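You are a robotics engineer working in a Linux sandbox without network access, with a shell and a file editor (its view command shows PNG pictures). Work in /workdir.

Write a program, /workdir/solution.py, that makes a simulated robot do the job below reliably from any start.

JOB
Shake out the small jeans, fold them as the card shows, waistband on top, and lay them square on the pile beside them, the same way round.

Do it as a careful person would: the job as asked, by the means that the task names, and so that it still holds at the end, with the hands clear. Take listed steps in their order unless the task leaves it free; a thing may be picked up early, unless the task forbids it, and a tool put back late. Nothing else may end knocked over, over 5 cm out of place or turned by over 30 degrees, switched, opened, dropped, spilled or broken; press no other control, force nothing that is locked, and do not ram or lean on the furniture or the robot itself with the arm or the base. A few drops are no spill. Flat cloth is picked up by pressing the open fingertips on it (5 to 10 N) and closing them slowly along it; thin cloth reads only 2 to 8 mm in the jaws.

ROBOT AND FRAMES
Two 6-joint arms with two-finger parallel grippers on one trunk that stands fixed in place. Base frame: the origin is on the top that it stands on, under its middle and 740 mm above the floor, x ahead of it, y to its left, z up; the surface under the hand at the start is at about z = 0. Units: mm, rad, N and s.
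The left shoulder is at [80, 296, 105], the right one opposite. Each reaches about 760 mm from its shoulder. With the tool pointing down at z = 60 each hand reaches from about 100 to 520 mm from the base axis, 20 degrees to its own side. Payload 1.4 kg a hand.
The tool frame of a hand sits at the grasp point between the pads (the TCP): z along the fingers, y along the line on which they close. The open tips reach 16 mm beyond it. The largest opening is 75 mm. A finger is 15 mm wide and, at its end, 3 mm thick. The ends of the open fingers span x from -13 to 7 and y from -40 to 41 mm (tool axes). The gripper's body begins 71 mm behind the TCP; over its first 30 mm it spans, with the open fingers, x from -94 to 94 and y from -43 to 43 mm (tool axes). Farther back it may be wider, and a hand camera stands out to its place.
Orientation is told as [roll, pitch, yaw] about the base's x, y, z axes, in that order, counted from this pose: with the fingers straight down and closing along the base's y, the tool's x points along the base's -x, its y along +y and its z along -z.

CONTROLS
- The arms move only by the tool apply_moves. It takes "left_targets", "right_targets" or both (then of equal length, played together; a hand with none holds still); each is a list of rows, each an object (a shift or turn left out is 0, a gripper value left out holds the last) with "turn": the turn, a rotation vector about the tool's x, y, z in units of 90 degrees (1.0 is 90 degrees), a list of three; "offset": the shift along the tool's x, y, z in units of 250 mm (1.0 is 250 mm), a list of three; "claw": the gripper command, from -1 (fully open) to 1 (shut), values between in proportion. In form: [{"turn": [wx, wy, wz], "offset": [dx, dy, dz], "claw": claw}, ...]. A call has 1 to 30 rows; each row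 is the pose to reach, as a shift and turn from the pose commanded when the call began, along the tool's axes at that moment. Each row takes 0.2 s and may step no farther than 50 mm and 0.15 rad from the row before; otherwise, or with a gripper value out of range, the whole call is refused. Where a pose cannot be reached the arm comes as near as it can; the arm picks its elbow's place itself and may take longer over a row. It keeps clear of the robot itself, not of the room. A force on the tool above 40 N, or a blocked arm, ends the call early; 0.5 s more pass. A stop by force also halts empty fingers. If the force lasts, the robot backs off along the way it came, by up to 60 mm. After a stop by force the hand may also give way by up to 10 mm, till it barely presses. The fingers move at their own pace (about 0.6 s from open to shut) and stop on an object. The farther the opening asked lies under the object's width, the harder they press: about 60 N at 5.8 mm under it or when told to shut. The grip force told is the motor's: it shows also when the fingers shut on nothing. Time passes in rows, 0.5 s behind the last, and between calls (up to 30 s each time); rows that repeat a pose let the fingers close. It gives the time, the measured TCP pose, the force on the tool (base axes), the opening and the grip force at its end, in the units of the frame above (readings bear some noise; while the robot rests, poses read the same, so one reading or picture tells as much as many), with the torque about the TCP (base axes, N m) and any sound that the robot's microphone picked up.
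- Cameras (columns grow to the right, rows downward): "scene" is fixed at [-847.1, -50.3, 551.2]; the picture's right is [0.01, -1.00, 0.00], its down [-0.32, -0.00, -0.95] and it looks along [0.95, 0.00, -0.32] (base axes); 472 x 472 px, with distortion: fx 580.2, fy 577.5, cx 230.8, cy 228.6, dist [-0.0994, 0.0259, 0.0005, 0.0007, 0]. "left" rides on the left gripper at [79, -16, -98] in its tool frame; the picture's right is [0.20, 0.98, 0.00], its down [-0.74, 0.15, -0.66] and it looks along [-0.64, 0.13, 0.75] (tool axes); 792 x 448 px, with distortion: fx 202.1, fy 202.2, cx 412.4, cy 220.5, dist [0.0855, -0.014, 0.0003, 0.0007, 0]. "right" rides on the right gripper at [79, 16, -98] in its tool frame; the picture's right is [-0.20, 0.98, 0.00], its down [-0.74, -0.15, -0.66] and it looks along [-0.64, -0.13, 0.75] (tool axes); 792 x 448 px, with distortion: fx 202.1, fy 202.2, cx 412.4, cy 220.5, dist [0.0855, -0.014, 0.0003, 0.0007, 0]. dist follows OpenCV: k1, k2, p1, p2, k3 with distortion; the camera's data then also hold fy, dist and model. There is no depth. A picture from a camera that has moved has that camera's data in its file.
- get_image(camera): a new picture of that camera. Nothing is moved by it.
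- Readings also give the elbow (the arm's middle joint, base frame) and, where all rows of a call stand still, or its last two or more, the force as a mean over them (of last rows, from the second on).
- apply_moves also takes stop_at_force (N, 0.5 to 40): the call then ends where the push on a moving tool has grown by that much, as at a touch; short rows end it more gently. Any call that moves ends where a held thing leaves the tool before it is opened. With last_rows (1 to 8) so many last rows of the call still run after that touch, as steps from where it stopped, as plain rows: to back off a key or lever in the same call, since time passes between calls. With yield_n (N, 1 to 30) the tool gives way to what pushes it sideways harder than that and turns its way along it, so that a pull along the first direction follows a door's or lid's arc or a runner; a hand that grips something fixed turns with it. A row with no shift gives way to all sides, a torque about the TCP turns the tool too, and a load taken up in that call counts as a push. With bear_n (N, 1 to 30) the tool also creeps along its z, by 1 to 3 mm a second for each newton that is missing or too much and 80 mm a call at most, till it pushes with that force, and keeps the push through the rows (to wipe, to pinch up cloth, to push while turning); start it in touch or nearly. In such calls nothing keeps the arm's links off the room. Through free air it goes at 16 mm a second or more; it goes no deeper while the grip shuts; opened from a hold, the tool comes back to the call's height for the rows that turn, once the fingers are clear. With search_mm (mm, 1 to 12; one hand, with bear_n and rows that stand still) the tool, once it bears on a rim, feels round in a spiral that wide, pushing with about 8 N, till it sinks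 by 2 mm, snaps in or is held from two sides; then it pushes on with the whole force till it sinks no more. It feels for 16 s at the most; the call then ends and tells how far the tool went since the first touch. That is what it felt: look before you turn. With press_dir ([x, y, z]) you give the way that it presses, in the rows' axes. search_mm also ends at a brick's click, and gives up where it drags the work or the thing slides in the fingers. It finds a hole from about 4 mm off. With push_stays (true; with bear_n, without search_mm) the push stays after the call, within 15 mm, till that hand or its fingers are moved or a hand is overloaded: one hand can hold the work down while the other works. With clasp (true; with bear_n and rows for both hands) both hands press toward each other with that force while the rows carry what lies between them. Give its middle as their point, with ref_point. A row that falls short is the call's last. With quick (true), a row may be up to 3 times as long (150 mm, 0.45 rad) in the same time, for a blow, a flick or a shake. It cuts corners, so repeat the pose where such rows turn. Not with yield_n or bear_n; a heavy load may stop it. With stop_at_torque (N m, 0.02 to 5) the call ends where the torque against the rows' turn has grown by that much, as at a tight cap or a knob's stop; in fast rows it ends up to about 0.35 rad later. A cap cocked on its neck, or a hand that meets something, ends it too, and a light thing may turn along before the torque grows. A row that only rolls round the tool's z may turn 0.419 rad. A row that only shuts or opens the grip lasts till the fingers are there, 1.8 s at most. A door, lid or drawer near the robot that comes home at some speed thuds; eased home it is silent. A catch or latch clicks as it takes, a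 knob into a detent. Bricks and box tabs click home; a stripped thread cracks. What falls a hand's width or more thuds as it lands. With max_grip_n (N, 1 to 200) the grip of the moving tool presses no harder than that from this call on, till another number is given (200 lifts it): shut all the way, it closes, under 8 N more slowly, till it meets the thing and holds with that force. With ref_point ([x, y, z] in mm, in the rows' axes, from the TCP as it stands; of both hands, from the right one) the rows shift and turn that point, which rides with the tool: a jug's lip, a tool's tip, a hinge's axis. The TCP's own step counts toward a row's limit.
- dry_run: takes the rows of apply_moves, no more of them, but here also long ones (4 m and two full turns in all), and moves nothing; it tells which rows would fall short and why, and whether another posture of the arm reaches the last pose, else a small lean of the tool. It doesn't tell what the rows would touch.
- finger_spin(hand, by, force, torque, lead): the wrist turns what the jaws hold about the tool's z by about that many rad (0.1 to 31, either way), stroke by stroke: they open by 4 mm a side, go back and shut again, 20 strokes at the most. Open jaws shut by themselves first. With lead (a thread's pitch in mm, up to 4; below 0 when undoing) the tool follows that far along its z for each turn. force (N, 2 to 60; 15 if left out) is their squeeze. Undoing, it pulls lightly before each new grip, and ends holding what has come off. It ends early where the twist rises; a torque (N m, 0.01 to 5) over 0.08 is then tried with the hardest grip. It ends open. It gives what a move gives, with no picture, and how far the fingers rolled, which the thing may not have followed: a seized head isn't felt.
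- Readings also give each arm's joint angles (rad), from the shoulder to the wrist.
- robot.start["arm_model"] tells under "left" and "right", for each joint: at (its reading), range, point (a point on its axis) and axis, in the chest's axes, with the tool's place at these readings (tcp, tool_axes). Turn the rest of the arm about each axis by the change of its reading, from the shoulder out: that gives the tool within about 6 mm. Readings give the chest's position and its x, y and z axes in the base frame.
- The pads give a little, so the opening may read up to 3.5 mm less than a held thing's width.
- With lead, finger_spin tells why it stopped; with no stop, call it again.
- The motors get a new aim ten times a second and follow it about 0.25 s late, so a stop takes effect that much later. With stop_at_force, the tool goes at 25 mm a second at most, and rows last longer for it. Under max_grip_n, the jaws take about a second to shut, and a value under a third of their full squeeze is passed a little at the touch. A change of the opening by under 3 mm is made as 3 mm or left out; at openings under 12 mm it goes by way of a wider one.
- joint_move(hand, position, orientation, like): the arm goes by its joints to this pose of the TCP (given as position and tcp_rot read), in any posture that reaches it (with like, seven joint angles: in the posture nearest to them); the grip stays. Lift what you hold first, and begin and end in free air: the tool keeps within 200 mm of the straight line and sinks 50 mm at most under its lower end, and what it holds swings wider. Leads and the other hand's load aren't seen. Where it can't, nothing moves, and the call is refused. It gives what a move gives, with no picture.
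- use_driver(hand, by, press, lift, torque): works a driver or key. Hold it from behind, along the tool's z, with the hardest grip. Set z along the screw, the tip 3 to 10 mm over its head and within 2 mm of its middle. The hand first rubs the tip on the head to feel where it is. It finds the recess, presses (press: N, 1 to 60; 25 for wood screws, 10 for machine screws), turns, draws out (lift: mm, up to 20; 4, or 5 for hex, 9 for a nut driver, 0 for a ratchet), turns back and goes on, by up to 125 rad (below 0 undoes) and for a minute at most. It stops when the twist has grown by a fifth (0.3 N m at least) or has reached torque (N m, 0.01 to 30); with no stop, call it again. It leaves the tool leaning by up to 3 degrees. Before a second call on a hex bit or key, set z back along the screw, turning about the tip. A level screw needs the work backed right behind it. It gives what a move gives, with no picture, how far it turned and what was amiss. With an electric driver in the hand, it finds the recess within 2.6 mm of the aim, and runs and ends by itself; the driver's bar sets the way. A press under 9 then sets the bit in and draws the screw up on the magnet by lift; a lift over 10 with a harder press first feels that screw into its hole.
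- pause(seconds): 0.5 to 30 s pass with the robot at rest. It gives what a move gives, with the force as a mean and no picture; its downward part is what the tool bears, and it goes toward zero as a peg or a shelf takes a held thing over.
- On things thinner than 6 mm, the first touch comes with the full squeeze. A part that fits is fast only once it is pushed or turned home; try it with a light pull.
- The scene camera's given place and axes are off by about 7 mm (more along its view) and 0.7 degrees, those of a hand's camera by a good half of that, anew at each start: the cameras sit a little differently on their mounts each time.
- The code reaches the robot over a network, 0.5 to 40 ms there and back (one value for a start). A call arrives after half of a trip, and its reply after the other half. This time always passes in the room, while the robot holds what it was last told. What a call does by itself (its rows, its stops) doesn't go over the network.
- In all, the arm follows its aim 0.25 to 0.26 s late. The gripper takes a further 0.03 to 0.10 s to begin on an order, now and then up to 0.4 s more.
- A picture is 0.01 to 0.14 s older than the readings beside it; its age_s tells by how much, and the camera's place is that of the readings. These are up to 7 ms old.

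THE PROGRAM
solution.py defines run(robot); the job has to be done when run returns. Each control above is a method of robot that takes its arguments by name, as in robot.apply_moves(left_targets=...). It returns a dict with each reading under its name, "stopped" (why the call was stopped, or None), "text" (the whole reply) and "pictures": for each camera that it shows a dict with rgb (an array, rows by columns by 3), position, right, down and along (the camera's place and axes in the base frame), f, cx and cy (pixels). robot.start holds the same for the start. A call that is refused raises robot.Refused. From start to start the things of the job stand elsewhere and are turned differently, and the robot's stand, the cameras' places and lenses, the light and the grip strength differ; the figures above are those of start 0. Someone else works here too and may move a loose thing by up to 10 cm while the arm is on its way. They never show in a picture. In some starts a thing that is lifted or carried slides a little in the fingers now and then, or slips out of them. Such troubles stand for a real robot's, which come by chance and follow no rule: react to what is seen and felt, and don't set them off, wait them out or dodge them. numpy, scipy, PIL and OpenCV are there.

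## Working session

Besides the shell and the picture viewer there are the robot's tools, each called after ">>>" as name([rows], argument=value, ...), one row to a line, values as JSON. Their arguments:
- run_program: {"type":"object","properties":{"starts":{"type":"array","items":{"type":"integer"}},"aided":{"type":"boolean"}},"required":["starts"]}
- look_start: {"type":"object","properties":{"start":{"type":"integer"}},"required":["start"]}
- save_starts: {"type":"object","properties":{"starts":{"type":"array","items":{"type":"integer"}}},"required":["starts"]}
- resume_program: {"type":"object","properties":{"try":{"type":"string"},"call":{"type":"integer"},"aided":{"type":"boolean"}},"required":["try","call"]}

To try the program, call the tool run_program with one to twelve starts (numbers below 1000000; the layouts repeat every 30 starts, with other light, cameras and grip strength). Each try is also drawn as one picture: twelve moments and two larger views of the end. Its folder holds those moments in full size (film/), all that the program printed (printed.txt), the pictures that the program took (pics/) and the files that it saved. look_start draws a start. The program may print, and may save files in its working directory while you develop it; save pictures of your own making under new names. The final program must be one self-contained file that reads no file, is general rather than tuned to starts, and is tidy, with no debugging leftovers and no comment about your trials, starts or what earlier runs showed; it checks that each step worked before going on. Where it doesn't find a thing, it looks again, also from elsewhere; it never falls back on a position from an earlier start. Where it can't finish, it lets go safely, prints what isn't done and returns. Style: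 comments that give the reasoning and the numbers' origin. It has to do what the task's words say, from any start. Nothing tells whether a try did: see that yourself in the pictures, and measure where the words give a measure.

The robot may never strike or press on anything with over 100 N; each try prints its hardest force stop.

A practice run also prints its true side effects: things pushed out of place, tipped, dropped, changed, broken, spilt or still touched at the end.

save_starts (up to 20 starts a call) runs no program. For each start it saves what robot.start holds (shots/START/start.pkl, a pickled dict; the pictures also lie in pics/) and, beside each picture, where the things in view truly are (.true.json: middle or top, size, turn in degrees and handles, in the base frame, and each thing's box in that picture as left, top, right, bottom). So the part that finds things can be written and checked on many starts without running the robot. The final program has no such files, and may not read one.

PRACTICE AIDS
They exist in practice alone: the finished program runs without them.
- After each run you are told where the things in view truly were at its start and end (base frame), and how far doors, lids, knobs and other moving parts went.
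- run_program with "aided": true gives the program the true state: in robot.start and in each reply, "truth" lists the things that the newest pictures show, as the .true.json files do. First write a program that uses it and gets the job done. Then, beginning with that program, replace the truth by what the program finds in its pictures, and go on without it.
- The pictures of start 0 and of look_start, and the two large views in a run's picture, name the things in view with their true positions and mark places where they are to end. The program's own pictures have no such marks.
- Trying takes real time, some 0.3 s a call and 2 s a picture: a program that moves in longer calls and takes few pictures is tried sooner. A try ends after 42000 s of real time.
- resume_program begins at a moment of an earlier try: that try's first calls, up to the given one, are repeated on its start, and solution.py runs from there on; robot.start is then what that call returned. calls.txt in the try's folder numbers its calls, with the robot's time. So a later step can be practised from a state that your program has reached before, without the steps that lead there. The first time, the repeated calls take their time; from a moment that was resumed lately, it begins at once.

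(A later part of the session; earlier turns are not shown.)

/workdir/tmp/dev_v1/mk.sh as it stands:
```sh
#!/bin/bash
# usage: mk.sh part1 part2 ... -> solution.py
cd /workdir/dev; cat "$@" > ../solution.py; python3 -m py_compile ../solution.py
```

View /workdir/tmp/a.png

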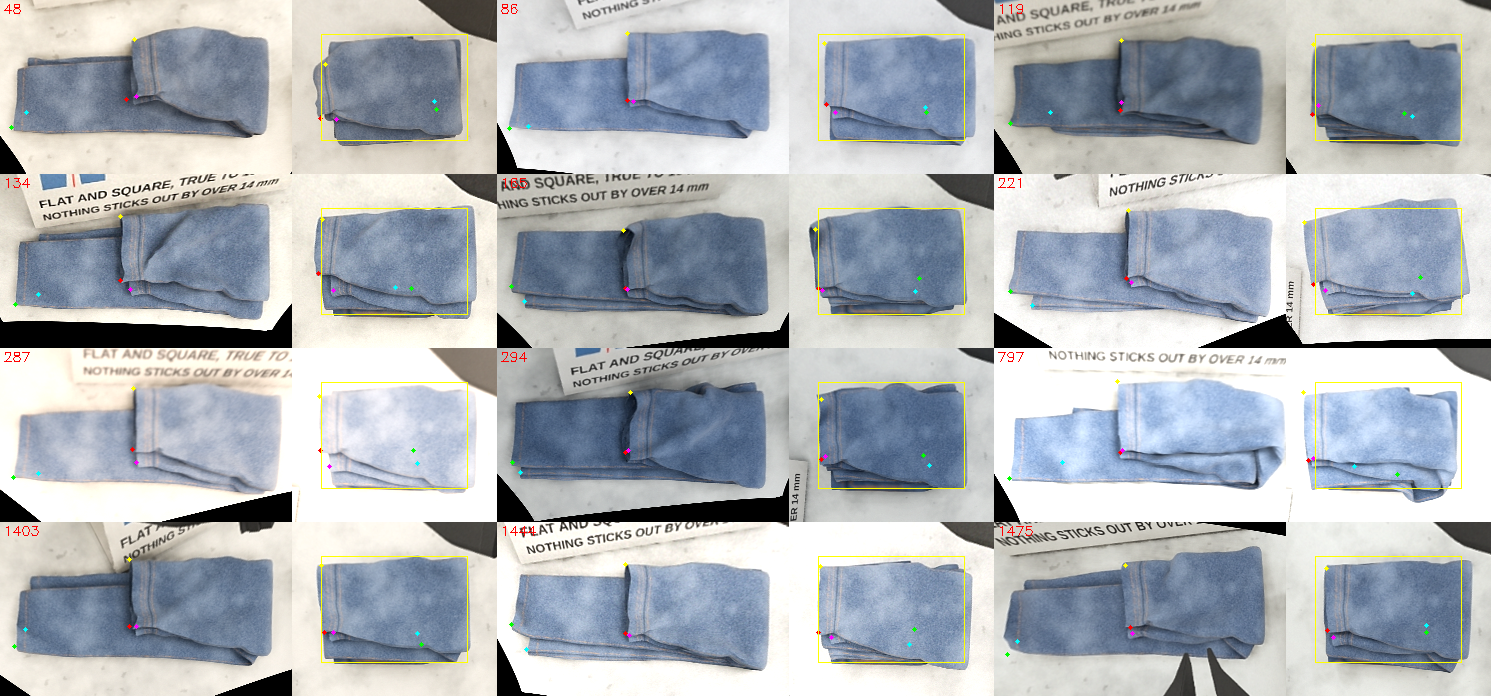

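```bash
cd /workdir; ls; wc -l fin/*; cat dev/mk.sh
```

```text
__pycache__
dev
fin
pics
runs
shots
solution.py
start0
tmp
  190 fin/a_arms.py
  167 fin/b_plan.py
  126 fin/c_move.py
  192 fin/d_cam.py
  176 fin/e_find.py
   83 fin/f_grip.py
  504 fin/g_steps.py
 1438 total
#!/bin/bash
# usage: mk.sh [dev parts] -> solution.py from fin/*.py and the dev parts
cd /workdir; cat fin/*.py > solution.py; for f in "$@"; do cat dev/$f.py >> solution.py; done; python3 -m py_compile solution.py
```

```bash
cd /workdir; cat fin/g_steps.py
```

```text
# ------------------------------------------------------------------ step 1: looking round
# Postures (see Q_LOW) from which the cameras see the table from 40 cm up, well over the card. They differ in
# every wrist joint, as the calibration needs. The right hand's second one looks down on the table's right end.
RIGHT_VIEWS = [(-0.35, -0.4, 0, -0.22, -0.25, 1.9), (-0.67, 0.48, -0.82, -0.52, -0.63, 1.45),
               (0.19, -0.37, 0.19, -0.15, -0.62, 0.25), (0.5, -0.4, 0, -0.22, -0.25, 1.9)]
LEFT_VIEWS = [(-0.6, -0.4, 0, -0.22, 0.25, -1.9), (-1.15, -0.4, 0, -0.22, 0.25, -1.9),
              (-1.2, -0.37, 0.19, -0.15, 0.62, -0.25), (-1.25, -0.45, 0, -0.22, -0.25, 1.9)]
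LEFT_RAISED = np.array([-0.05, -0.45, -0.2, -0.2, 0, -0.2])     # drawn in above its own base
LEFT_WATCHING = (-1.05, -0.57, -0.01, -0.29, 0.05, 2.0)         # beside the card, looking along its foot
LEFT_ASIDE = (-0.58, -0.66, 0.14, -0.34, -0.35, 1.95)           # 9 cm farther off, out of the hanging jeans' way


def leave_wall(left):
    """The left hand starts between the wall and the card's end: it backs out, wrist first, before it rises."""
    out = left.reach(left.tip + TABLE.at(-80, -20, 20), wrist_angles(left.joints) - [0.15, 0, 0])
    try:
        left.follow([np.clip(out, Q_LOW, Q_HIGH), LEFT_RAISED])
    except Trouble:     # it brushed the wall
        left.follow([left.shifted(left.joints, TABLE.at(-30, -40, 20)), LEFT_RAISED])


def calibrated_views(arm, views, known=()):
    pics = [arm.first_picture]
    for nudge in (0.0, 0.1):
        for view in views:
            arm.go(np.array(view) + nudge * np.array([1, 0, -1, 0, 1, 0]))
            pics.append(arm.picture())
        fitted = calibrate(arm, pics, known)
        if fitted is not None:
            return fitted[1:]
    raise Trouble("the %s hand's camera could not be calibrated" % arm.side)


def survey(left, right):
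    """Calibrate both hands and find the card and the pile. Returns the points of the heap."""
    room = right.room
    leave_wall(left)
    near = calibrated_views(right, RIGHT_VIEWS)
    right.go(RIGHT_VIEWS[0])
    pics = near + calibrated_views(left, LEFT_VIEWS, near)
    room.card = find_card(pics) or look_for(right, TABLE.area((150, 600), (250, 350), 130),
                                            lambda pic: find_card(pics + [pic]), "the card")
    left.go(LEFT_WATCHING)

    def sort_out(pic):
        pieces = cloth_in(room, near + [pic])
        if len(pieces) > 1:
            place = pieces[0].mean(0)
            room.pile = find_pile(room, pic, place, pile_top(near, place))
        return max(pieces[1:], key=len) if room.pile else None

    heap = sort_out(near.pop(1))
    return look_for(right, TABLE.area((300, 800), (-150, 150), 0), sort_out, "the pile") if heap is None else heap


def watch(left):
    """A picture of the working place, from the left hand."""
    left.go(LEFT_WATCHING)
    return left.picture()


def look_at_jeans(arm, points, height, read):
    """A new chart of the jeans that were last seen at these points, their points now, and what read makes of both."""
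    def find(pic):
        chart = Chart(pic, height)
        pieces = loose_cloth(arm.room, chart)
        found = read(chart, max(pieces, key=len)) if pieces else None
        return found and (chart, max(pieces, key=len), found)

    middle, long, wide = box(points)
    return look_for(arm, middle.area((-long / 2, long / 2), (-wide / 2, wide / 2), 10), find, "the pair of jeans")


# ------------------------------------------------------------------ step 2: shaking out
def work_axes(room, needed=630):
    """The table's axes, shifted to the left if the pile leaves less than the needed stretch of x free."""
    return TABLE.moved(np.clip(TABLE.of(room.pile.middle.origin)[0] - room.pile.width / 2 - needed, -50, 0), 0)


def hanging(room, x, y, z, towards, rise, weights=(3, 1, 1), slack=6):
    """A knot for the hand that holds one corner of the band, with the jaws one over the other."""
    return Knot(work_axes(room).at(x, y, z), TABLE.pointing(towards, rise, 90), weights, slack)


NIP = 22                                # along the band from its corner: enough for a 15 mm finger, too little to pucker
ALOFT = (140, 85, 670, 95, 10, 2)       # by a corner, the jeans hang 625 mm long, and the arm sags 25 mm


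def peel(arm, heap):
    """One leg lies folded across the waistband: take it by its tip and lay it back, away from the band.

    Returns where the band's corner should then lie. The distances are those of jeans dropped in this way.
    """
    for _ in range(3):
        chart, heap, axes = look_at_jeans(arm, heap, 8.0, lambda chart, points: heap_axes(points))
        tip = Frame(outermost(heap[axes.of(heap)[0] < 60], axes.moved(0, 0, -66).x, 6), axes.angle)
        # The leg unfolds at 110 degrees, but the arm's base may stand there. 255 mm out it is still slack.
        ends = [axes.moved(25, 10, 110 + off).at(255, 0) for off in sorted(range(-60, 61, 3), key=abs)]
        over, end = axes.at(42, 18), max(ends, key=lambda place: min(length(place - arm.base), 178))
        swing = np.clip(np.degrees(bearing(end - arm.base) - bearing(over - arm.base)), -70, 70)
        back = [Knot(place + z * UP, axes.closing(k * swing), (0.6, 0.1, 0.2), slack) for place, z, k, slack in
                ((over, 300, 0, 10), ((over + end) / 2, 220, 0.5, 15), (end, 85, 1, 10), (end, 150, 1, 15))]
        way = pinch(arm, Grip(tip.moved(-40, 53), 6, FULL_OPEN, 0, 0, FULL_OPEN, 7, np.eye(3)), chart, back)
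        if way:
            arm.follow(way[:-1], 40)
            let_go(arm, way[-1:], 50, 45)
            return axes.moved(-22, -80, -10)
    raise Trouble("the upper leg could not be gripped")


def take_corner(arm, corner):
    """Nip the waistband's free corner, where it is folded at the side seam, and hang the jeans from it."""
    def find(pic):
        chart = Chart(pic, 8.0)
        found = find_corner(nearest(loose_cloth(room, chart), corner.origin), corner, (15, 85), 15, 35)
        return found and (chart, found)

    room = arm.room
    aloft = hanging(room, *ALOFT)
    for bite in (NIP, NIP + 3, NIP + 6):       # a deeper bite holds more surely, but puckers the band
        chart, corner = look_for(arm, corner.area((-40, 180), (-30, 90), 5), find, "the waistband")
        turn = np.degrees(corner.angle - TABLE.angle)
        up = [hanging(room, *work_axes(room).of(corner.origin + k * (aloft.tip - corner.origin)), z, towards, rise, 0.4, 11)
              for k, z, towards, rise in ((0.25, 178, turn, -65), (0.65, 455, (turn + 95) / 2, -15))]
        way = pinch(arm, Grip(corner.moved(bite, 14, 180), 4, bite + 24, 1.5, 15, 5.6, 6, HALF_TURN), chart, up + [aloft])
        if way:
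            return arm.follow(way)
    raise Trouble("the waistband could not be gripped")


# ------------------------------------------------------------------ step 3: leg on leg
# Two ways to lay the waist out, as knots (see hanging). The jeans are drawn along the table till the band's lower corner,
# 200 mm under the hand, meets it; the hand then draws the band towards the robot, so that this corner trails out flat.
LAYS = [[(220, 115, 480, 110, -10), (380, 130, 350, 110, -45), (520, 130, 235, 120, -70), (505, 20, 170, 120, -70),
         (480, -80, 110, 105, -60), (470, -170, 35, 90, -50)],
        [(200, 105, 480, 60, -10), (350, 120, 340, 50, -50), (480, 135, 200, 60, -80), (430, 40, 150, 70, -75),
         (420, -70, 110, 80, -60), (470, -170, 35, 90, -50)]]
BACK_ALOFT = [(430, -20, 250, 90, -50, 0.5, 10), (300, 60, 480, 85, -10, 0.5, 10), ALOFT]


def free_corner(room, pic):
    """The band's far corner after a lay, unless it is tucked under: then the outline is blunt there."""
    axes = work_axes(room)
    points = nearest(loose_cloth(room, Chart(pic, 9.0)), axes.at(350, 0))
    points = points[abs(axes.of(points)[0] - 460) < 130]
    if len(points):
        corner = outermost(points, axes.moved(0, 0, 45).x, 2)
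        return corner if opening_angle(points, corner) < 118 else None


def spread(arm, lay):
    """Shake the jeans and lay their waist out flat, keeping hold. Returns the place of the band's other corner."""
    room = arm.room
    shake(arm)
    way = arm.plan([hanging(room, *k, 0.5, 11) for k in lay[:2]] + [hanging(room, *k) for k in lay[2:-1]]
                   + [hanging(room, *lay[-1], (10, 2, 2), 3)])
    arm.follow(way[:3], 38)
    arm.follow(way[3:], 32)
    check_hold(arm)
    return free_corner(room, watch(arm.other))


def side_seam(room, pic, guess, height=8.0):
    """The band's lower corner in a picture from just above it, as axes: x down the side seam, y along the band."""
    chart = Chart(pic, height)
    points = Chart.POINTS[ndimage.binary_opening((chart.blue > 0.14) & (chart.light > 0.2), iterations=2) & off_pile(room, chart)]
    near = points[length(points - guess.origin) < 55]
    if len(near) < 30:
        return guess
    guess = Frame(outermost(near, guess.moved(0, 0, -135).x, 3), guess.angle)
    seam = find_corner(points, guess, (8, 50), 12, 22)
    return Frame(guess.origin, seam.angle) if seam and abs(seam.angle - guess.angle) < 0.3 else guess


PIN = (19, 20)          # how far inside the lower corner to aim; it stands off the table, so it seems farther than it is
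PINNED = (10, 17)       # the fingers should rest as far inside it as they have come to lie inside the held one
BOTH_HALVES = 3.5       # half of the band, two layers, reads 3 mm in the jaws; both halves read 4 or more


def fold_over(arm, corner):
    """Carry the held corner over the other one. Returns the spot to press it on, with x towards the side seam."""
    # As the band is folded over, the lower corner rolls outward by some 25 mm: keep looking at it on the way.
    start = arm.here.tip * [1, 1, 0]
    seam = Frame(corner + TABLE.at(0, 25), bearing(corner - start) + np.radians(80))
    for arc in (((0.15, 75, -25, (8, 0.3, 0.3), 5), (0.55, 105, 0, (8, 0.3, 0.3), 5)),
                ((0.8, 85, 0, (8, 0.3, 0.3), 4), (0.94, 55, 0, (20, 2, 2), 2)), ((0.98, 52, 0, (20, 2, 2), 2),)):
        arm.follow(arm.plan([Knot(start + k * (seam.at(*PIN) - start) + z * UP, TABLE.closing(95 - 20 * k, -tilt), *how)
                             for k, z, tilt, *how in arc]), 30)
        seam = side_seam(arm.room, arm.picture(), seam)
    return seam.moved(*PIN, -85)


def join_corners(arm, spot):
    """Press the held corner on the other one and grip both. Tells whether the jaws hold both.

    Let go, the fold would spring back. So one finger keeps it pinned while the other reaches past the lower corner.
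    """
    for leeway in (3, 4, np.inf):       # 10 mm between the corners would put the hems 50 mm apart
        grip = Grip(spot, 8, 48, 6, 22, 11, 6, np.eye(3))
        wide = np.r_[np.arange(16, grip.opening - 3, 9.0), grip.opening]
        reach = [(w, jaws(grip, w - 3, tilt=tilt)) for w, tilt in zip(wide, np.linspace(-3, -9, len(wide)))]
        reach += [(grip.opening, jaws(grip, grip.opening, tilt=tilt)) for tilt in (0, None)]
        openings, knots = zip(*reach, *closing(grip))
        q = steer(arm, [jaws(grip, 4, tilt=0), *knots, *lifting(grip)], arm.aim)
        above = arm.shifted(q[0], 24 * UP)
        arm.play(arm.paced([above], 20) + [above])
        pressed = q[1:-2] + touch_down(arm, q[0], grip.force)
        # Level with the fingertips, the lower corner is seen true to them, whatever the calibration has missed.
        wanted = Frame(arm.tip, spot.angle).moved(0, 0, 90).moved(-PINNED[0], -PINNED[1])
        off = side_seam(arm.room, arm.picture(), wanted, arm.tip[2] + 2).origin - wanted.origin
        if length(off) < leeway:
            break
        spot = Frame(spot.origin + off * min(1, 14 / length(off)), spot.angle)
    stroke(arm, pressed[:len(reach)], openings, grip.force)
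    stroke(arm, pressed[len(reach):], openings[len(reach):], grip.force)
    arm.follow([q[-2:]])
    check_hold(arm)
    return arm.width > BOTH_HALVES


def holding(frame, x, y, z, towards, rise, roll=0, weights=(1, 3, 1), slack=3):
    """A knot for a hand that holds the halved band upright, with the jaws side by side."""
    return Knot(frame.at(x, y, z), frame.pointing(towards, rise, roll), weights, slack)


# Up between the pile and the card, then over to the mast, where the arm reaches highest (see holding). The fingers rise
# and turn as the band does when the weight comes to hang under its corner, so that the grip doesn't kink it.
HOIST = [(445, 130, 400, 75, -10, 0, 0.5, 12), (325, 135, 620, 95, 22, 0, 0.5, 10), (16, 150, 665, 140, 28)]


def hoist(arm):
    """Hang the jeans by the joined corners, so that leg falls on leg. Tells whether both corners stayed in the jaws."""
    arm.other.go(LEFT_ASIDE)
    # The hand first leans away from the pile, so that the wrist unwinds the right way round.
    away = Knot(arm.here.tip + TABLE.at(-30, -8, 100), TABLE.closing(85, -15) @ turn_about(1, np.radians(-27)), 0.5, 8)
    arm.follow(arm.plan([away] + [holding(TABLE, *k) for k in HOIST]))
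    check_hold(arm)
    return arm.width > BOTH_HALVES


def flat(frame, x, y, z, towards=90, rise=0, roll=0, weights=3, slack=3):
    """A knot for the hand that holds the band flat. The angles are the band's; the fingers cross it at 15 degrees."""
    return Knot(frame.at(x, y, z), frame.pointing(towards, rise, roll) @ turn_about(1, np.radians(-15)), weights, slack)


# Where the hands can face each other, before the mast: the origin is under the held corners, and x runs along the band.
MEETING, MEETING_HEIGHT = TABLE.moved(118, 118, 127), 305.0
# The way there bends to the right, so that the legs come to lie on the table instead of piling up under the hands.
TO_MEETING = [(30, 150, 600, 140, 20), (150, 140, 530, 140, 10), (250, 130, 400, 140, -5), (200, 120, 320, 155, -15)]
# (x, up, rise): the band slopes down at 45 degrees. The left fingers drop over it, shut, and swing it up till it is level.
LEFT_IN = [(70, 45, -15), (20, -8, -8), (16, -32, -5), (24, -57, -5), (45, -43, -28), (58, -21, -52)]
# (x, y, up, towards, roll): the open right fingers slide in under the left ones, off centre so as not to pleat the outer half.
RIGHT_IN = [(0, 0, 0, 5, -25), (14, 10, -28, 24, -10), (43, 10, -40, 24, -10), (43, 0, -40, 20, -12), (43, 0, -20, 5, -45)]
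# (x, y, up, rise): let go, the band's free end curls to one side. The left fingers start it off towards the mast.
LEFT_OUT = [(72, 14, -16, -55), (88, 32, -4, -58), (100, 30, 45, -58), (120, 0, 75, -48)]


def grip_flat(right, left):
    """Held by its very corner, the band droops and curls. The left hand holds it while the right one takes half of it."""
    band, z = MEETING, MEETING_HEIGHT
    right.follow(right.plan([holding(TABLE, *k, 0, 1, 8) for k in TO_MEETING] + [holding(band, 0, 0, z, 50, -15, 0, 8, 1)]))
    right.settle()
    way = plan(left, [holding(band, x, 0, z + up, 180, rise, 0, 60, 1) for x, up, rise in LEFT_IN])
    left.play(left.way_to(way[0][-1], FULL_OPEN))
    trim = left.settle()
    left.follow(way[1:4], 25, (trim, trim))
    left.squeeze(0)
    held = left.width > BOTH_HALVES
    if held:
        left.follow(way[4:], 25, (trim, trim))
        way = right.plan([flat(band, x, y, z + up, towards, 5, roll, 20, 1) for x, y, up, towards, roll in RIGHT_IN])
        right.follow(way[:1], 30)
        trim = right.settle(1)
        right.squeeze(FULL_OPEN)
        right.follow(way[1:4], 20, (trim, trim))
        right.squeeze(0)
        if right.width > 12:        # a finger is 15 mm wide: the jaws have caught one of the left hand's
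            right.play([(right.aim, 45), right.shifted(right.aim, -6 * band.x - 8 * UP)])
            right.squeeze(0)
    left.squeeze(20 if held else 45)
    left.follow(left.plan([holding(band, x, y, z + up, 180, rise, 0, 2, 2) for x, y, up, rise in LEFT_OUT]), 25)
    if held:
        right.follow(way[4:])
    left.go(LEFT_ASIDE)
    check_hold(right)
    return held


def halve(arm):
    """Fold the waist side seam on side seam; the hand ends up holding both halves of the band, flat."""
    for lay in 3 * LAYS:
        corner = spread(arm, lay)
        joined = corner is not None and join_corners(arm, fold_over(arm, corner))
        if joined and hoist(arm) and grip_flat(arm, arm.other):
            return
        arm.follow(arm.plan([hanging(arm.room, *k) for k in BACK_ALOFT[-1 if joined else 0:]]))
    raise Trouble("the corners of the waistband could not be joined")


# ------------------------------------------------------------------ step 4: the first fold of three
def lane_in(room):
    """Axes for drawing the jeans out: from beside the mast, past the card, to where the fold will lie, short of the pile."""
    axes = work_axes(room, 570)
    clear = -room.card.foot.of(axes.at(430, 0))[1]
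    middle = np.clip(clear - 88, 108, 150)
    start, band = axes.at(26, min(middle + 30, 150)), axes.at(300, middle)
    axes = Frame(start, bearing(band - start))
    return axes, min(axes.of(room.pile.middle.origin)[0] - room.pile.width / 2 - 75, 515)


# Knots over the lane: (share of its length, height, towards, rise, roll), see flat. The halved jeans hang 585 mm long.
RAISE = [(0.8, 400, 97, -10, -25, 0.5, 12), (0.5, 620, 97, 5, -45, 0.5, 10), (0, 650, 92, 9, -45, 10)]
# The hand first glides almost level, so that the hems trail instead of flipping over, and sinks as the legs lie down.
DRAG = [(0.01, 590, 92, 5, -45), (0.3, 555, 92, 3, -45), (0.4, 520, 92, 0, -40), (0.58, 450, 97, 0, -30),
        (0.8, 355, 97, 0, -20), (0.95, 260, 97, 0, -15), (1, 195, 97, 0, -15)]
# In the legs' axes: an arc that leaves the band 180 mm and the fold 410 mm from the hems, 230 mm apart as on the card.
FOLD_BACK = [(480, 92, 145, 90, 0, -20), (415, 102, 150, 90, -5, -35), (335, 118, 135, 90, -10, -57),
             (262, 130, 105, 90, -10, -82)]
# The band's free end hangs 70 mm under the fingers. Once it touches, they draw away sideways, or it would roll under.
LAY_BAND = [(238, 130, 77, 90, -12, -92), (236, 108, 54, 90, -16, -92), (237, 80, 41, 90, -22, -90), (237, 86, 28, 90, -32, -90)]
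PINCH_ROOM = 285        # a hand that leans 40 degrees clears its own base from this far ahead (the base frame's x)
KNEE = 112              # a leg's width there


def find_legs(room, pic, lane):
    """Axes along the legs from the hems' corner at the side seam; how wide the legs lie; whether the upper one is twisted."""
    chart = Chart(pic, 6.0)
    points = nearest(loose_cloth(room, chart), lane.at(200, -45))
    if not len(points):
        return None, np.inf, True
    legs, marks = lane, np.arange(70, 270, 10)      # the side seam is straight from the hem, which may curl, to the thigh
    for _ in range(2):
        legs = legs.moved(np.percentile(legs.of(points)[0], 0.2), 0)
        x, y = legs.of(points)
        slope, offset = np.polyfit(marks, [y[abs(x - mark) < 3].min(initial=y.max()) for mark in marks], 1)
        legs = legs.moved(0, offset, np.degrees(np.arctan(slope)))
    if abs(legs.angle - lane.angle) > 0.4:
        return None, np.inf, True
    x, y = legs.of(points)
    width = np.ptp(np.percentile(y[x < 200], [0.3, 99.7]))
    # A twist lays a crease across the leg. Its shade takes a third of the light or more; the denim's wash, a fifth.
    x, y = legs.of(Chart.POINTS)
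    light = ndimage.gaussian_filter(chart.light, 1.0)[(abs(x - 165) < 125) & (abs(y - KNEE / 2) < 30)]
    return legs, width, np.percentile(light, 2) < 0.73 * np.median(light)


def wanted_shift(room, legs):
    """How much nearer the card the legs should lie: the last pinch needs room before the arm's base."""
    needed = (PINCH_ROOM + 15 - legs.at(180, 80)[0]) / legs.y[0]
    x, y = room.card.foot.of(legs.at([0, 180, 400], [110, 160, 155]))       # the far edge, once the waist is laid back
    return min(max(needed, 0), -y[abs(x) < room.card.half].max(initial=-60))


def draw_out(arm):
    """Hang the halved jeans, shake them, and draw them out along the lane, hems first, till leg lies on leg."""
    def along_lane(path):
        return arm.plan([flat(lane, share * run, shift, z, towards + np.interp(share, (0.4, 1), (turns[0], 0)), *rest)
                         for share, z, towards, *rest in path])

    lane, run = lane_in(arm.room)
    turns = [0, 15, 30, -15, 15, 0, 0]      # unless the band is turned at the mast, a stray leg falls the same way again
    shift = np.clip(wanted_shift(arm.room, lane.moved(75, -85, -7)), 0, 45)      # the side seam trails 85 mm beside the hand
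    arm.follow(along_lane(RAISE[-1:]))
    for leeway in (0, 3, 8, 14, 24, 45):        # the waist is 50 mm wider than the legs and will cover that much
        shake(arm)
        way = along_lane(DRAG)
        trim = arm.settle(1)
        arm.follow(way, 36, (trim, 0.5 * trim))
        check_hold(arm)
        legs, width, twisted = find_legs(arm.room, watch(arm.other), lane)
        together = width < KNEE + 20 + leeway and (leeway > 40 or not twisted)
        if width < 175:         # wider than that, a leg has strayed and the side seam tells nothing
            before, shift = shift, np.clip(shift + wanted_shift(arm.room, legs), -25, 55)
            if together and abs(shift - before) < 16 + 2 * leeway:
                return legs, 0.5 * trim
        if not together:
            turns.pop(0)
        arm.other.go(LEFT_ASIDE)
        arm.follow(along_lane(RAISE))
    raise Trouble("the legs would not lie on each other")


def fold_waist_back(arm, legs, trim):
    """Lay the waist back over the legs and let go of it."""
    way = arm.plan([flat(legs, *k) for k in FOLD_BACK] + [flat(legs, *k, 3, 1.5) for k in LAY_BAND])
    arm.follow(way[:4], 32, (trim, 0.4 * trim))
    arm.follow(way[4:], 16, (0.4 * trim, 0.3 * trim))
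    check_hold(arm)
    let_go(arm, arm.plan(backing_off(arm.here)), 26)


# ------------------------------------------------------------------ step 5: the second fold, onto the pile
BITE = 38           # one finger presses this far inside the band's edge, the other on the legs before it
ALL_LAYERS = 9.5    # the halved band and a ridge of both legs read 10 to 13 mm in the jaws; with a part missing, 9 or less
# (x, share of the swing, height, tilt) from where the pinch is to end: the packet, 200 mm long under the fingers, sets
# its fold down at the pile's far end and is laid over in a quarter circle.
ONTO_PILE = [(-208, 1, 245, 25), (-205, 1, 188, 35), (-175, 0.85, 155, 40), (-115, 0.55, 122, 45), (-58, 0.3, 90, 50),
             (-18, 0.1, 55, 58), (0, 0, 22, 60)]


def over_pile(arm):
    """A picture from above the pile. The calibration has seen this posture, so it is truer than any other."""
    arm.play(arm.way_to(RIGHT_VIEWS[1], PEEK, 140.0))
    return arm.picture()


def look_at_pile(arm):
    def find(pic):
        return find_pile(arm.room, pic, pile.middle.origin, pile.top)

    pile = arm.room.pile
    return find(over_pile(arm)) or look_for(arm, pile.middle.area((-150, 150), (-125, 125), pile.top), find, "the pile")


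def lay_on_pile(arm, legs):
    """Pinch the band with the legs under it, and lay the packet on the pile, fold first; the hems tuck under."""
    room = arm.room
    pile = room.pile = look_at_pile(arm)
    points = legs.area((0, 420), (0, 170), 0)
    for bite in (BITE, BITE + 5, BITE + 10):
        chart, points, band = look_at_jeans(arm, points, 20.0, lambda chart, points: find_band(chart, points, legs.x))
        spot = band.moved(bite, 0, 180)
        # The hand must lean to reach the pile, but within 30 cm of the arm's base its camera would then meet that.
        leaning = np.interp(band.origin[0], (PINCH_ROOM - 30, PINCH_ROOM - 5), (20, 40))
        # The wrist gives 34 degrees over the pile; any other lean at the pinch swings the hanging fold sideways.
        lean, swing = turn_about(1, -np.radians(leaning)), 1.1 * (34 - leaning)
        # Let go, the pinched ridge slips back 16 mm and the leaning fingers leave it 10 mm aside.
        end = pile.middle.moved((band.of(points)[0].max() - bite) / 2 + 16, 10)
        turn = (np.degrees(end.angle - spot.angle) + 180) % 360 - 180
        knots = [Knot(spot.at(x, 0, z), spot.closing(k * turn, -tilt) @ lean, weights, 6) for x, z, k, tilt, weights in
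                 ((-47, 130, 0, 20, (1, 4, 1)), (-142, 225, 0.15, 0, (1, 4, 1)), (-222, 325, 0.5, 0, (0.3, 2, 0.3)))]
        knots += [Knot(end.at(x, k * swing, pile.top + 8 + z), end.closing(0, -tilt) @ lean,
                       *(((1, 4, 1), 2) if z > 60 else (3, 1.5))) for x, k, z, tilt in ONTO_PILE]
        way = pinch(arm, Grip(spot, 20, FULL_OPEN, 12, 15, 22, 9, lean), chart, knots + backing_off(knots[-1]), ALL_LAYERS)
        if way:
            arm.follow(way[:6], 32)
            check_hold(arm)
            trim = arm.settle(1)
            arm.follow(way[6:-3], 24, (trim, 0.3 * trim))
            return let_go(arm, way[-3:], 42, 25)
    raise Trouble("the folded jeans could not be gripped")


PATS = [(-35, -55), (-80, -45), (-80, 45), (30, -45), (60, 25), (98, 25)]       # in the pile's axes


def smooth_down(arm):
    """Pat down the fold, which stands open in a loop, and the band's ends, which the pinch has lifted."""
    pile = arm.room.pile
    turn = pile.middle.closing(0) @ turn_about(1, np.radians(-35))
    way = plan(arm, [Knot(pile.middle.at(x, y, pile.top + z), turn, 0.5, 1) for x, y in PATS for z in (85, 30, 85)])
    arm.play(arm.way_to(way[0][-1], 25, pile.top + 70))
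    for over, down, up in zip(way[::3], way[1::3], way[2::3]):
        arm.play(arm.paced([over]) + [over[-1], (over[-1] + down[-1]) / 2, down[-1]] + [arm.pressing(down[-1], 6)] * 3
                 + [down[-1], up[-1]])


def inspect(arm):
    """Check that the jeans lie square on the pile, the same way round, and nowhere over its edges."""
    room, pile = arm.room, arm.room.pile
    pic = over_pile(arm)
    grown = find_pile(room, pic, pile.middle.origin, pile.top + 30)
    if not grown or grown.middle.x @ pile.middle.x < np.cos(np.radians(10)):       # 10 degrees are 25 mm at a corner
        raise Trouble("the jeans don't lie like the others")
    denim = Chart(pic, pile.top + 8).denim & Chart(pic, pile.top + 45).denim       # its underside and its top, as in find_pile
    x, y = pile.middle.of(nearest(patches(room, denim), pile.middle.origin))
    over = np.percentile(np.maximum(abs(x) - pile.length / 2, abs(y) - pile.width / 2), 99.9) if len(x) else np.inf
    if over > 15:
        raise Trouble("the jeans stick out from the pile by %.0f mm" % over)


# ------------------------------------------------------------------ the job
def give_up(left, right):
    """Lower what the right hand holds to the table, let go, and draw both hands clear."""
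    def put_down():
        if right.opening < 1 and right.width > 1.2 and right.tip[2] > 130:
            right.follow(right.plan([Knot(TABLE.at(400, 110, 90), TABLE.pointing(60, -60), 0.2, 15)]), 30)

    for step in (lambda: left.squeeze(45), lambda: left.go(LEFT_ASIDE), put_down, lambda: right.squeeze(45),
                 lambda: right.follow(right.plan(backing_off(right.here))), lambda: right.go(RIGHT_VIEWS[0])):
        try:
            step()
        except (Trouble, right.robot.Refused) as trouble:
            print("While letting go:", trouble)


def run(robot):
    room = Room()
    left, right = Arm(robot, room, "left"), Arm(robot, room, "right")
    left.other, right.other = right, left
    to_do = ["shaken out", "folded", "laid square on the pile"]
    try:
        take_corner(right, peel(right, survey(left, right)))
        to_do.pop(0)
        halve(right)
        legs, trim = draw_out(right)
        fold_waist_back(right, legs, trim)
        lay_on_pile(right, legs)
        to_do.pop(0)
        smooth_down(right)
        inspect(right)
    except (Trouble, robot.Refused) as trouble:
        print("Not done: the jeans are not %s; %s." % (", nor ".join(to_do), trouble))
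        give_up(left, right)
```

```bash
cd /workdir; cat fin/f_grip.py fin/c_move.py; cat dev/e1.py; cat dev/cl.py
```

```text
# ------------------------------------------------------------------ gripping
# A way to pinch cloth off the table. One fingertip presses on it at the spot, at this height, and stays there. The
# other begins an opening away along the spot's x, lower by drop (tilting the tool by up to so many degrees), and
# sweeps the cloth in. The hand stands still once the jaws are a bunch apart. hand turns the tool about the grip.
Grip = namedtuple("Grip", "spot height opening drop tilt bunch force hand")


def jaws(grip, width, above=0.0, weights=100.0, slack=0.5, tilt=None):
    """The knot for a grip's jaws at this width."""
    if tilt is None:
        tilt = min(np.degrees(np.arcsin(min(grip.drop / width, 1.0))), grip.tilt)
    turn = grip.spot.closing(0, -tilt)
    return Knot(grip.spot.at(0, 0, grip.height + above) + turn[:, 1] * width / 2, turn @ grip.hand, weights, slack)


def closing(grip):
    """Openings and knots that shut a grip slowly; the fingers trail their order by 3 mm."""
    return [(w, jaws(grip, max(w + 3, grip.bunch))) for w in np.r_[np.arange(grip.opening - 8, 0, -8.0), 0.0, 0.0]]


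def touch_down(arm, q, force):
    """From just above a posture, come down to it and press. Returns the trim found on the way."""
    trim = arm.settle()
    arm.play([arm.shifted(q, 10 * UP) + trim, q + trim, arm.pressing(q + trim, force - 1)])
    return trim


def stroke(arm, postures, openings, force):
    """Work the jaws while the fingertips press. A slight wiggle keeps each row from waiting for the fingers."""
    arm.play([(arm.pressing(arm.shifted(q, 0.7 * (-1) ** k * arm.pose_at(q)[1][:, 0]), force), opening)
              for k, (q, opening) in enumerate(zip(postures, openings))])


def lifting(grip):
    return [jaws(grip, grip.bunch, 5, 30, 1), jaws(grip, grip.bunch, 45, 5, 2)]


def pinch(arm, grip, chart, then, thickness=1.5):
    """Make a grip and return the way on, up and through the knots then.

    Returns None if the cloth has left its place in the chart, or if the jaws don't get this thickness of it.
    """
    down = [jaws(grip, grip.opening, *how) for how in ((85, (4, 1, 1), 4), (40, 20, 1), (0, 60, 1))]
    way = plan(arm, down + lifting(grip) + then)
    openings, knots = zip(*closing(grip))
    q = steer(arm, [jaws(grip, grip.opening), *knots], way[2][-1])
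    arm.play(arm.way_to(way[0][-1], PEEK, 70.0))
    if changed(chart, Chart(arm.picture(), chart.height), grip.spot.origin) > 0.08:
        return None
    arm.play([(way[1][-1], grip.opening)] + [arm.shifted(q[0], 22 * UP)] * 2)
    trim = touch_down(arm, q[0], grip.force)
    stroke(arm, q[1:] + trim, openings, grip.force)
    if arm.width > thickness:
        return way[3:]
    # Back the way the jaws came: opened on the spot, a finger might slide under the cloth and hook it.
    arm.play([(arm.shifted(q[0] + trim, up * UP), 40) for up in (8, 14, 40, 70)])
    return None


def let_go(arm, way, opening, mm=30.0):
    """Ease off, open the jaws and leave along a way."""
    arm.play([(arm.shifted(arm.aim, 5 * UP), opening)] * 2 + arm.paced(way, mm))


def backing_off(knot):
    """Knots that draw the fingers out along themselves, so that they drag nothing, and then up."""
    tip, turn = knot.tip, knot.turn
    return [Knot(tip - back * turn[:, 2] + up * UP, turn, weights, slack)
            for back, up, weights, slack in ((20, 6, 3, 2), (75, 15, 3, 2), (75, 75, 0.3, 6))]


def check_hold(arm):
    if arm.width < 1.2:     # shut on nothing, the jaws read 0; one layer of denim reads 2
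        raise Trouble("the jeans slipped out of the hand")


def shake(arm):
    """Two quick dips of a hand's breadth drop the creases out of what hangs from the hand."""
    high, low = arm.aim, arm.shifted(arm.aim, -70 * UP)
    arm.play([low, low, high, high] * 2 + [high] * 2, quick=True)
    check_hold(arm)


# ------------------------------------------------------------------ moving
ROW_MM, ROW_RAD = 49.0, 0.147       # just under the longest row allowed
PEEK = 14.0                         # an opening at which the fingers hide little of the hand's picture
STIFFNESS = np.array([80e3, 80e3, 80e3, 10e3, 10e3, 10e3])      # of the soft joints, N mm per rad of lag


class Arm(Linkage):
    """One arm of the robot. It is commanded by joint angles, so that every row is within reach."""

    def __init__(self, robot, room, side):
        super().__init__(side)
        self.robot, self.room, self.other = robot, room, None
        self.read(robot.start)
        self.aim, self.opening = self.joints, FULL_OPEN
        self.sent = self.reading            # the pose that the next rows count from
        self.cast = None                    # how blue the camera shows the bare table
        self.first_picture = dict(robot.start["pictures"][side], side=side, joints=self.joints)

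    def read(self, reply):
        angle, s = reply[self.side + "_joint angles"], self.sign
        self.joints = np.array([s * angle[0], angle[1], angle[3] - np.pi / 2, angle[4] - np.pi / 2,
                                s * (angle[5] - np.pi / 2), s * angle[6]])
        self.reading = np.array(reply[self.side + "_position"], float), rpy(*reply[self.side + "_tcp_rot"])
        self.width = float(reply[self.side + "_gripper_width"])
        self.balls = self.balls_at(self.joints, self.width)

    @property
    def tip(self):
        return self.tip_at(self.joints)

    @property
    def here(self):
        """The knot at which a way from the present aim begins."""
        return Knot(self.tip_at(self.aim), self.pose_at(self.aim)[1], 2, 5)

    def plan(self, knots):
        return plan(self, [self.here] + knots, start=self.aim)[1:]

    def row_sizes(self, q, mm=ROW_MM, rad=ROW_RAD):
        """How many rows each step of a joint path is worth."""
        p, R = self.reading_at(q)
        turns = rotvec(np.swapaxes(R[:-1], 1, 2) @ R[1:])
        return np.maximum(length(np.diff(p, axis=0)) / mm, length(turns) / rad)

    def paced(self, postures, mm=45.0):
        """Even rows from the present aim through these postures."""
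        q = np.vstack([self.aim, *postures])
        fine = np.vstack([q[:1]] + [np.linspace(a, b, 21)[1:] for a, b in zip(q, q[1:])])
        gone = np.r_[0, self.row_sizes(fine, mm, 0.94 * ROW_RAD).cumsum()]
        marks = np.linspace(0, gone[-1], max(int(np.ceil(gone[-1])), 1) + 1)[1:]
        return list(np.stack([np.interp(marks, gone, joint) for joint in fine.T], -1))

    def play(self, goals, quick=False):
        """Go through postures, or pairs of a posture and an opening, a row each; steps too long are split."""
        rows = [np.r_[self.aim, self.opening]]
        for goal in goals:
            goal = np.r_[goal] if isinstance(goal, tuple) else np.r_[goal, rows[-1][6]]
            before = np.r_[rows[-1][:6], goal[6]]
            size = 8 * self.row_sizes(np.linspace(before[:6], goal[:6], 9)).max() / (3 if quick else 1)
            rows += list(np.linspace(before, goal, max(int(np.ceil(size)), 1) + 1)[1:])
        rows = np.array(rows[1:])
        while len(rows):        # a call takes 30 rows, and its turns are ambiguous from half a turn on
            turned = length(rotvec(self.sent[1].T @ self.reading_at(rows[:30, :6])[1]))
            n = np.argmax(np.r_[turned > 2.7, True])
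            done = self.send(rows[:n], quick)
            rows = rows[done:]
            if done < n:
                return self.play([(row[:6], row[6]) for row in rows], quick)

    def send(self, rows, quick):
        """One call. Returns how many of its rows were done."""
        p0, R0 = self.sent
        targets = [{"offset": (R0.T @ (p - p0) / 250).tolist(), "turn": (rotvec(R0.T @ R) / (np.pi / 2)).tolist(),
                    "claw": float(np.clip(1 - 2 * opening / FULL_OPEN, -1, 1))}
                   for p, R, opening in zip(*self.reading_at(rows[:, :6]), rows[:, 6])]
        reply = self.robot.apply_moves(**{self.side + "_targets": targets}, **({"quick": True} if quick else {}))
        self.read(reply)
        # A row that the robot cuts short ends the call; the rest can follow if the hand is still near its way.
        early = re.search(r"row (\d+)", reply["stopped"] or reply["text"].partition("out of reach")[2])
        done = int(early[1]) if early else len(rows)
        self.aim, self.opening = rows[done - 1, :6], rows[done - 1, 6]
        self.sent = self.reading_at(self.aim)
        fault = reply["stopped"] or (early and length(self.tip - self.tip_at(self.aim)) > 70 and "out of reach")
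        if not fault:
            return done
        self.aim, self.sent = self.joints, self.reading
        if "held thing left" in fault:      # also said of cloth that merely gives way; the jaws' width will tell
            return done - 1
        raise Trouble("the %s arm was stopped (%s)" % (self.side, fault))

    def follow(self, legs, mm=45.0, trim=(0.0, 0.0)):
        """Go along the legs of a way at so many mm a row. The trim (see settle) changes evenly on the way."""
        q = np.vstack(legs)
        self.play(self.paced([q + np.linspace(trim[0] + np.zeros(6), trim[1], len(q) + 1)[1:]], mm))

    def way_to(self, goal, opening, floor=85.0):
        """Rows of a free way to a posture, with the fingers over floor (the heap is 75 mm high)."""
        return [(q, opening) for q in self.paced(free_way(self, self.aim, np.asarray(goal, float), floor))]

    def go(self, goal):
        if not np.allclose(self.aim, goal):
            self.play(self.way_to(goal, PEEK))

    def squeeze(self, opening):
        """Work the jaws alone; such a row lasts till the fingers are there."""
        self.play([(self.aim, opening)])

    def settle(self, tries=2):
        """The soft joints rest off their aim: aim beyond till they read what was asked. Returns that trim."""
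        wanted = self.aim
        for _ in range(tries):
            if length(self.tip - self.tip_at(wanted)) > 2.0:
                self.play([self.aim + 0.85 * (wanted - self.joints)] * 2)
        return self.aim - wanted

    def pressing(self, q, force):
        """The aim at which a hand that rests in this posture pushes down with this force."""
        levers = (self.tip_at(q + 1e-4 * np.eye(6)) - self.tip_at(q))[:, 2] / 1e-4
        return np.clip(q - force * levers / STIFFNESS, Q_LOW - 0.04, Q_HIGH + 0.04)

    def picture(self):
        """A new picture, with the camera's pose corrected by what is known of the arm's bias."""
        pic = dict(self.robot.get_image(camera=self.side)["pictures"][self.side], side=self.side, joints=self.joints)
        return dict(corrected(self, pic, 0.0, 0.0, self.mount), cast=self.cast)


# clean run: last drag, fold state, end state
exec(open('/workdir/dev/cl.py').read())
run=sys.argv[1]; ims=[]; S=float(os.environ.get('S',.66))
for st in sys.argv[2:] or starts(run):
    T=Clean(run,st); print(st,T.sides[8:],len(T.drags))
    a=view(T.pic(T.drags[-1]),TABLE,(60,460),(-20,260),6,S); b=view(T.pic(T.after+1),TABLE,(60,560),(-20,260),20,S)
    c=view(T.pic(-1),T.pile.moved(0,0,180),(-165,165),(-140,140),102,S)
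    ims.append((np.hstack([a,b,c]),st))
sheet(ims,2)
exec(open('/workdir/dev/an.py').read())
import json
class Clean:
    def __init__(s,run,st):
        s.d=f'/workdir/runs/{run}_start{st}'; s.files=[f for f in sorted(glob.glob(s.d+'/pics/*.png')) if '000_' not in f]
        s.sides=''.join('L' if 'left' in f else 'R' for f in s.files); s.room=Room()
        L=int(st)%30; s.pile=Frame([459,-445.] if L==0 else [529,-516.] if L in(8,12,20) else [494,-481.],np.pi/4); s.room.pile=Pile(s.pile,236,184,69)
        k=s.sides.rindex('L'); s.after=k+1; j=k
        while s.sides[j]=='L': j-=1
        s.drags=list(range(j+1,k+1)); s.join=j
    def pic(s,i):
        f=s.files[i]; p={k:np.array(v) if isinstance(v,list) else v for k,v in json.load(open(f[:-3]+'json')).items()}
        return dict(p,rgb=cv2.imread(f)[:,:,::-1].copy(),side='left' if 'left' in f else 'right',truth=None)
```

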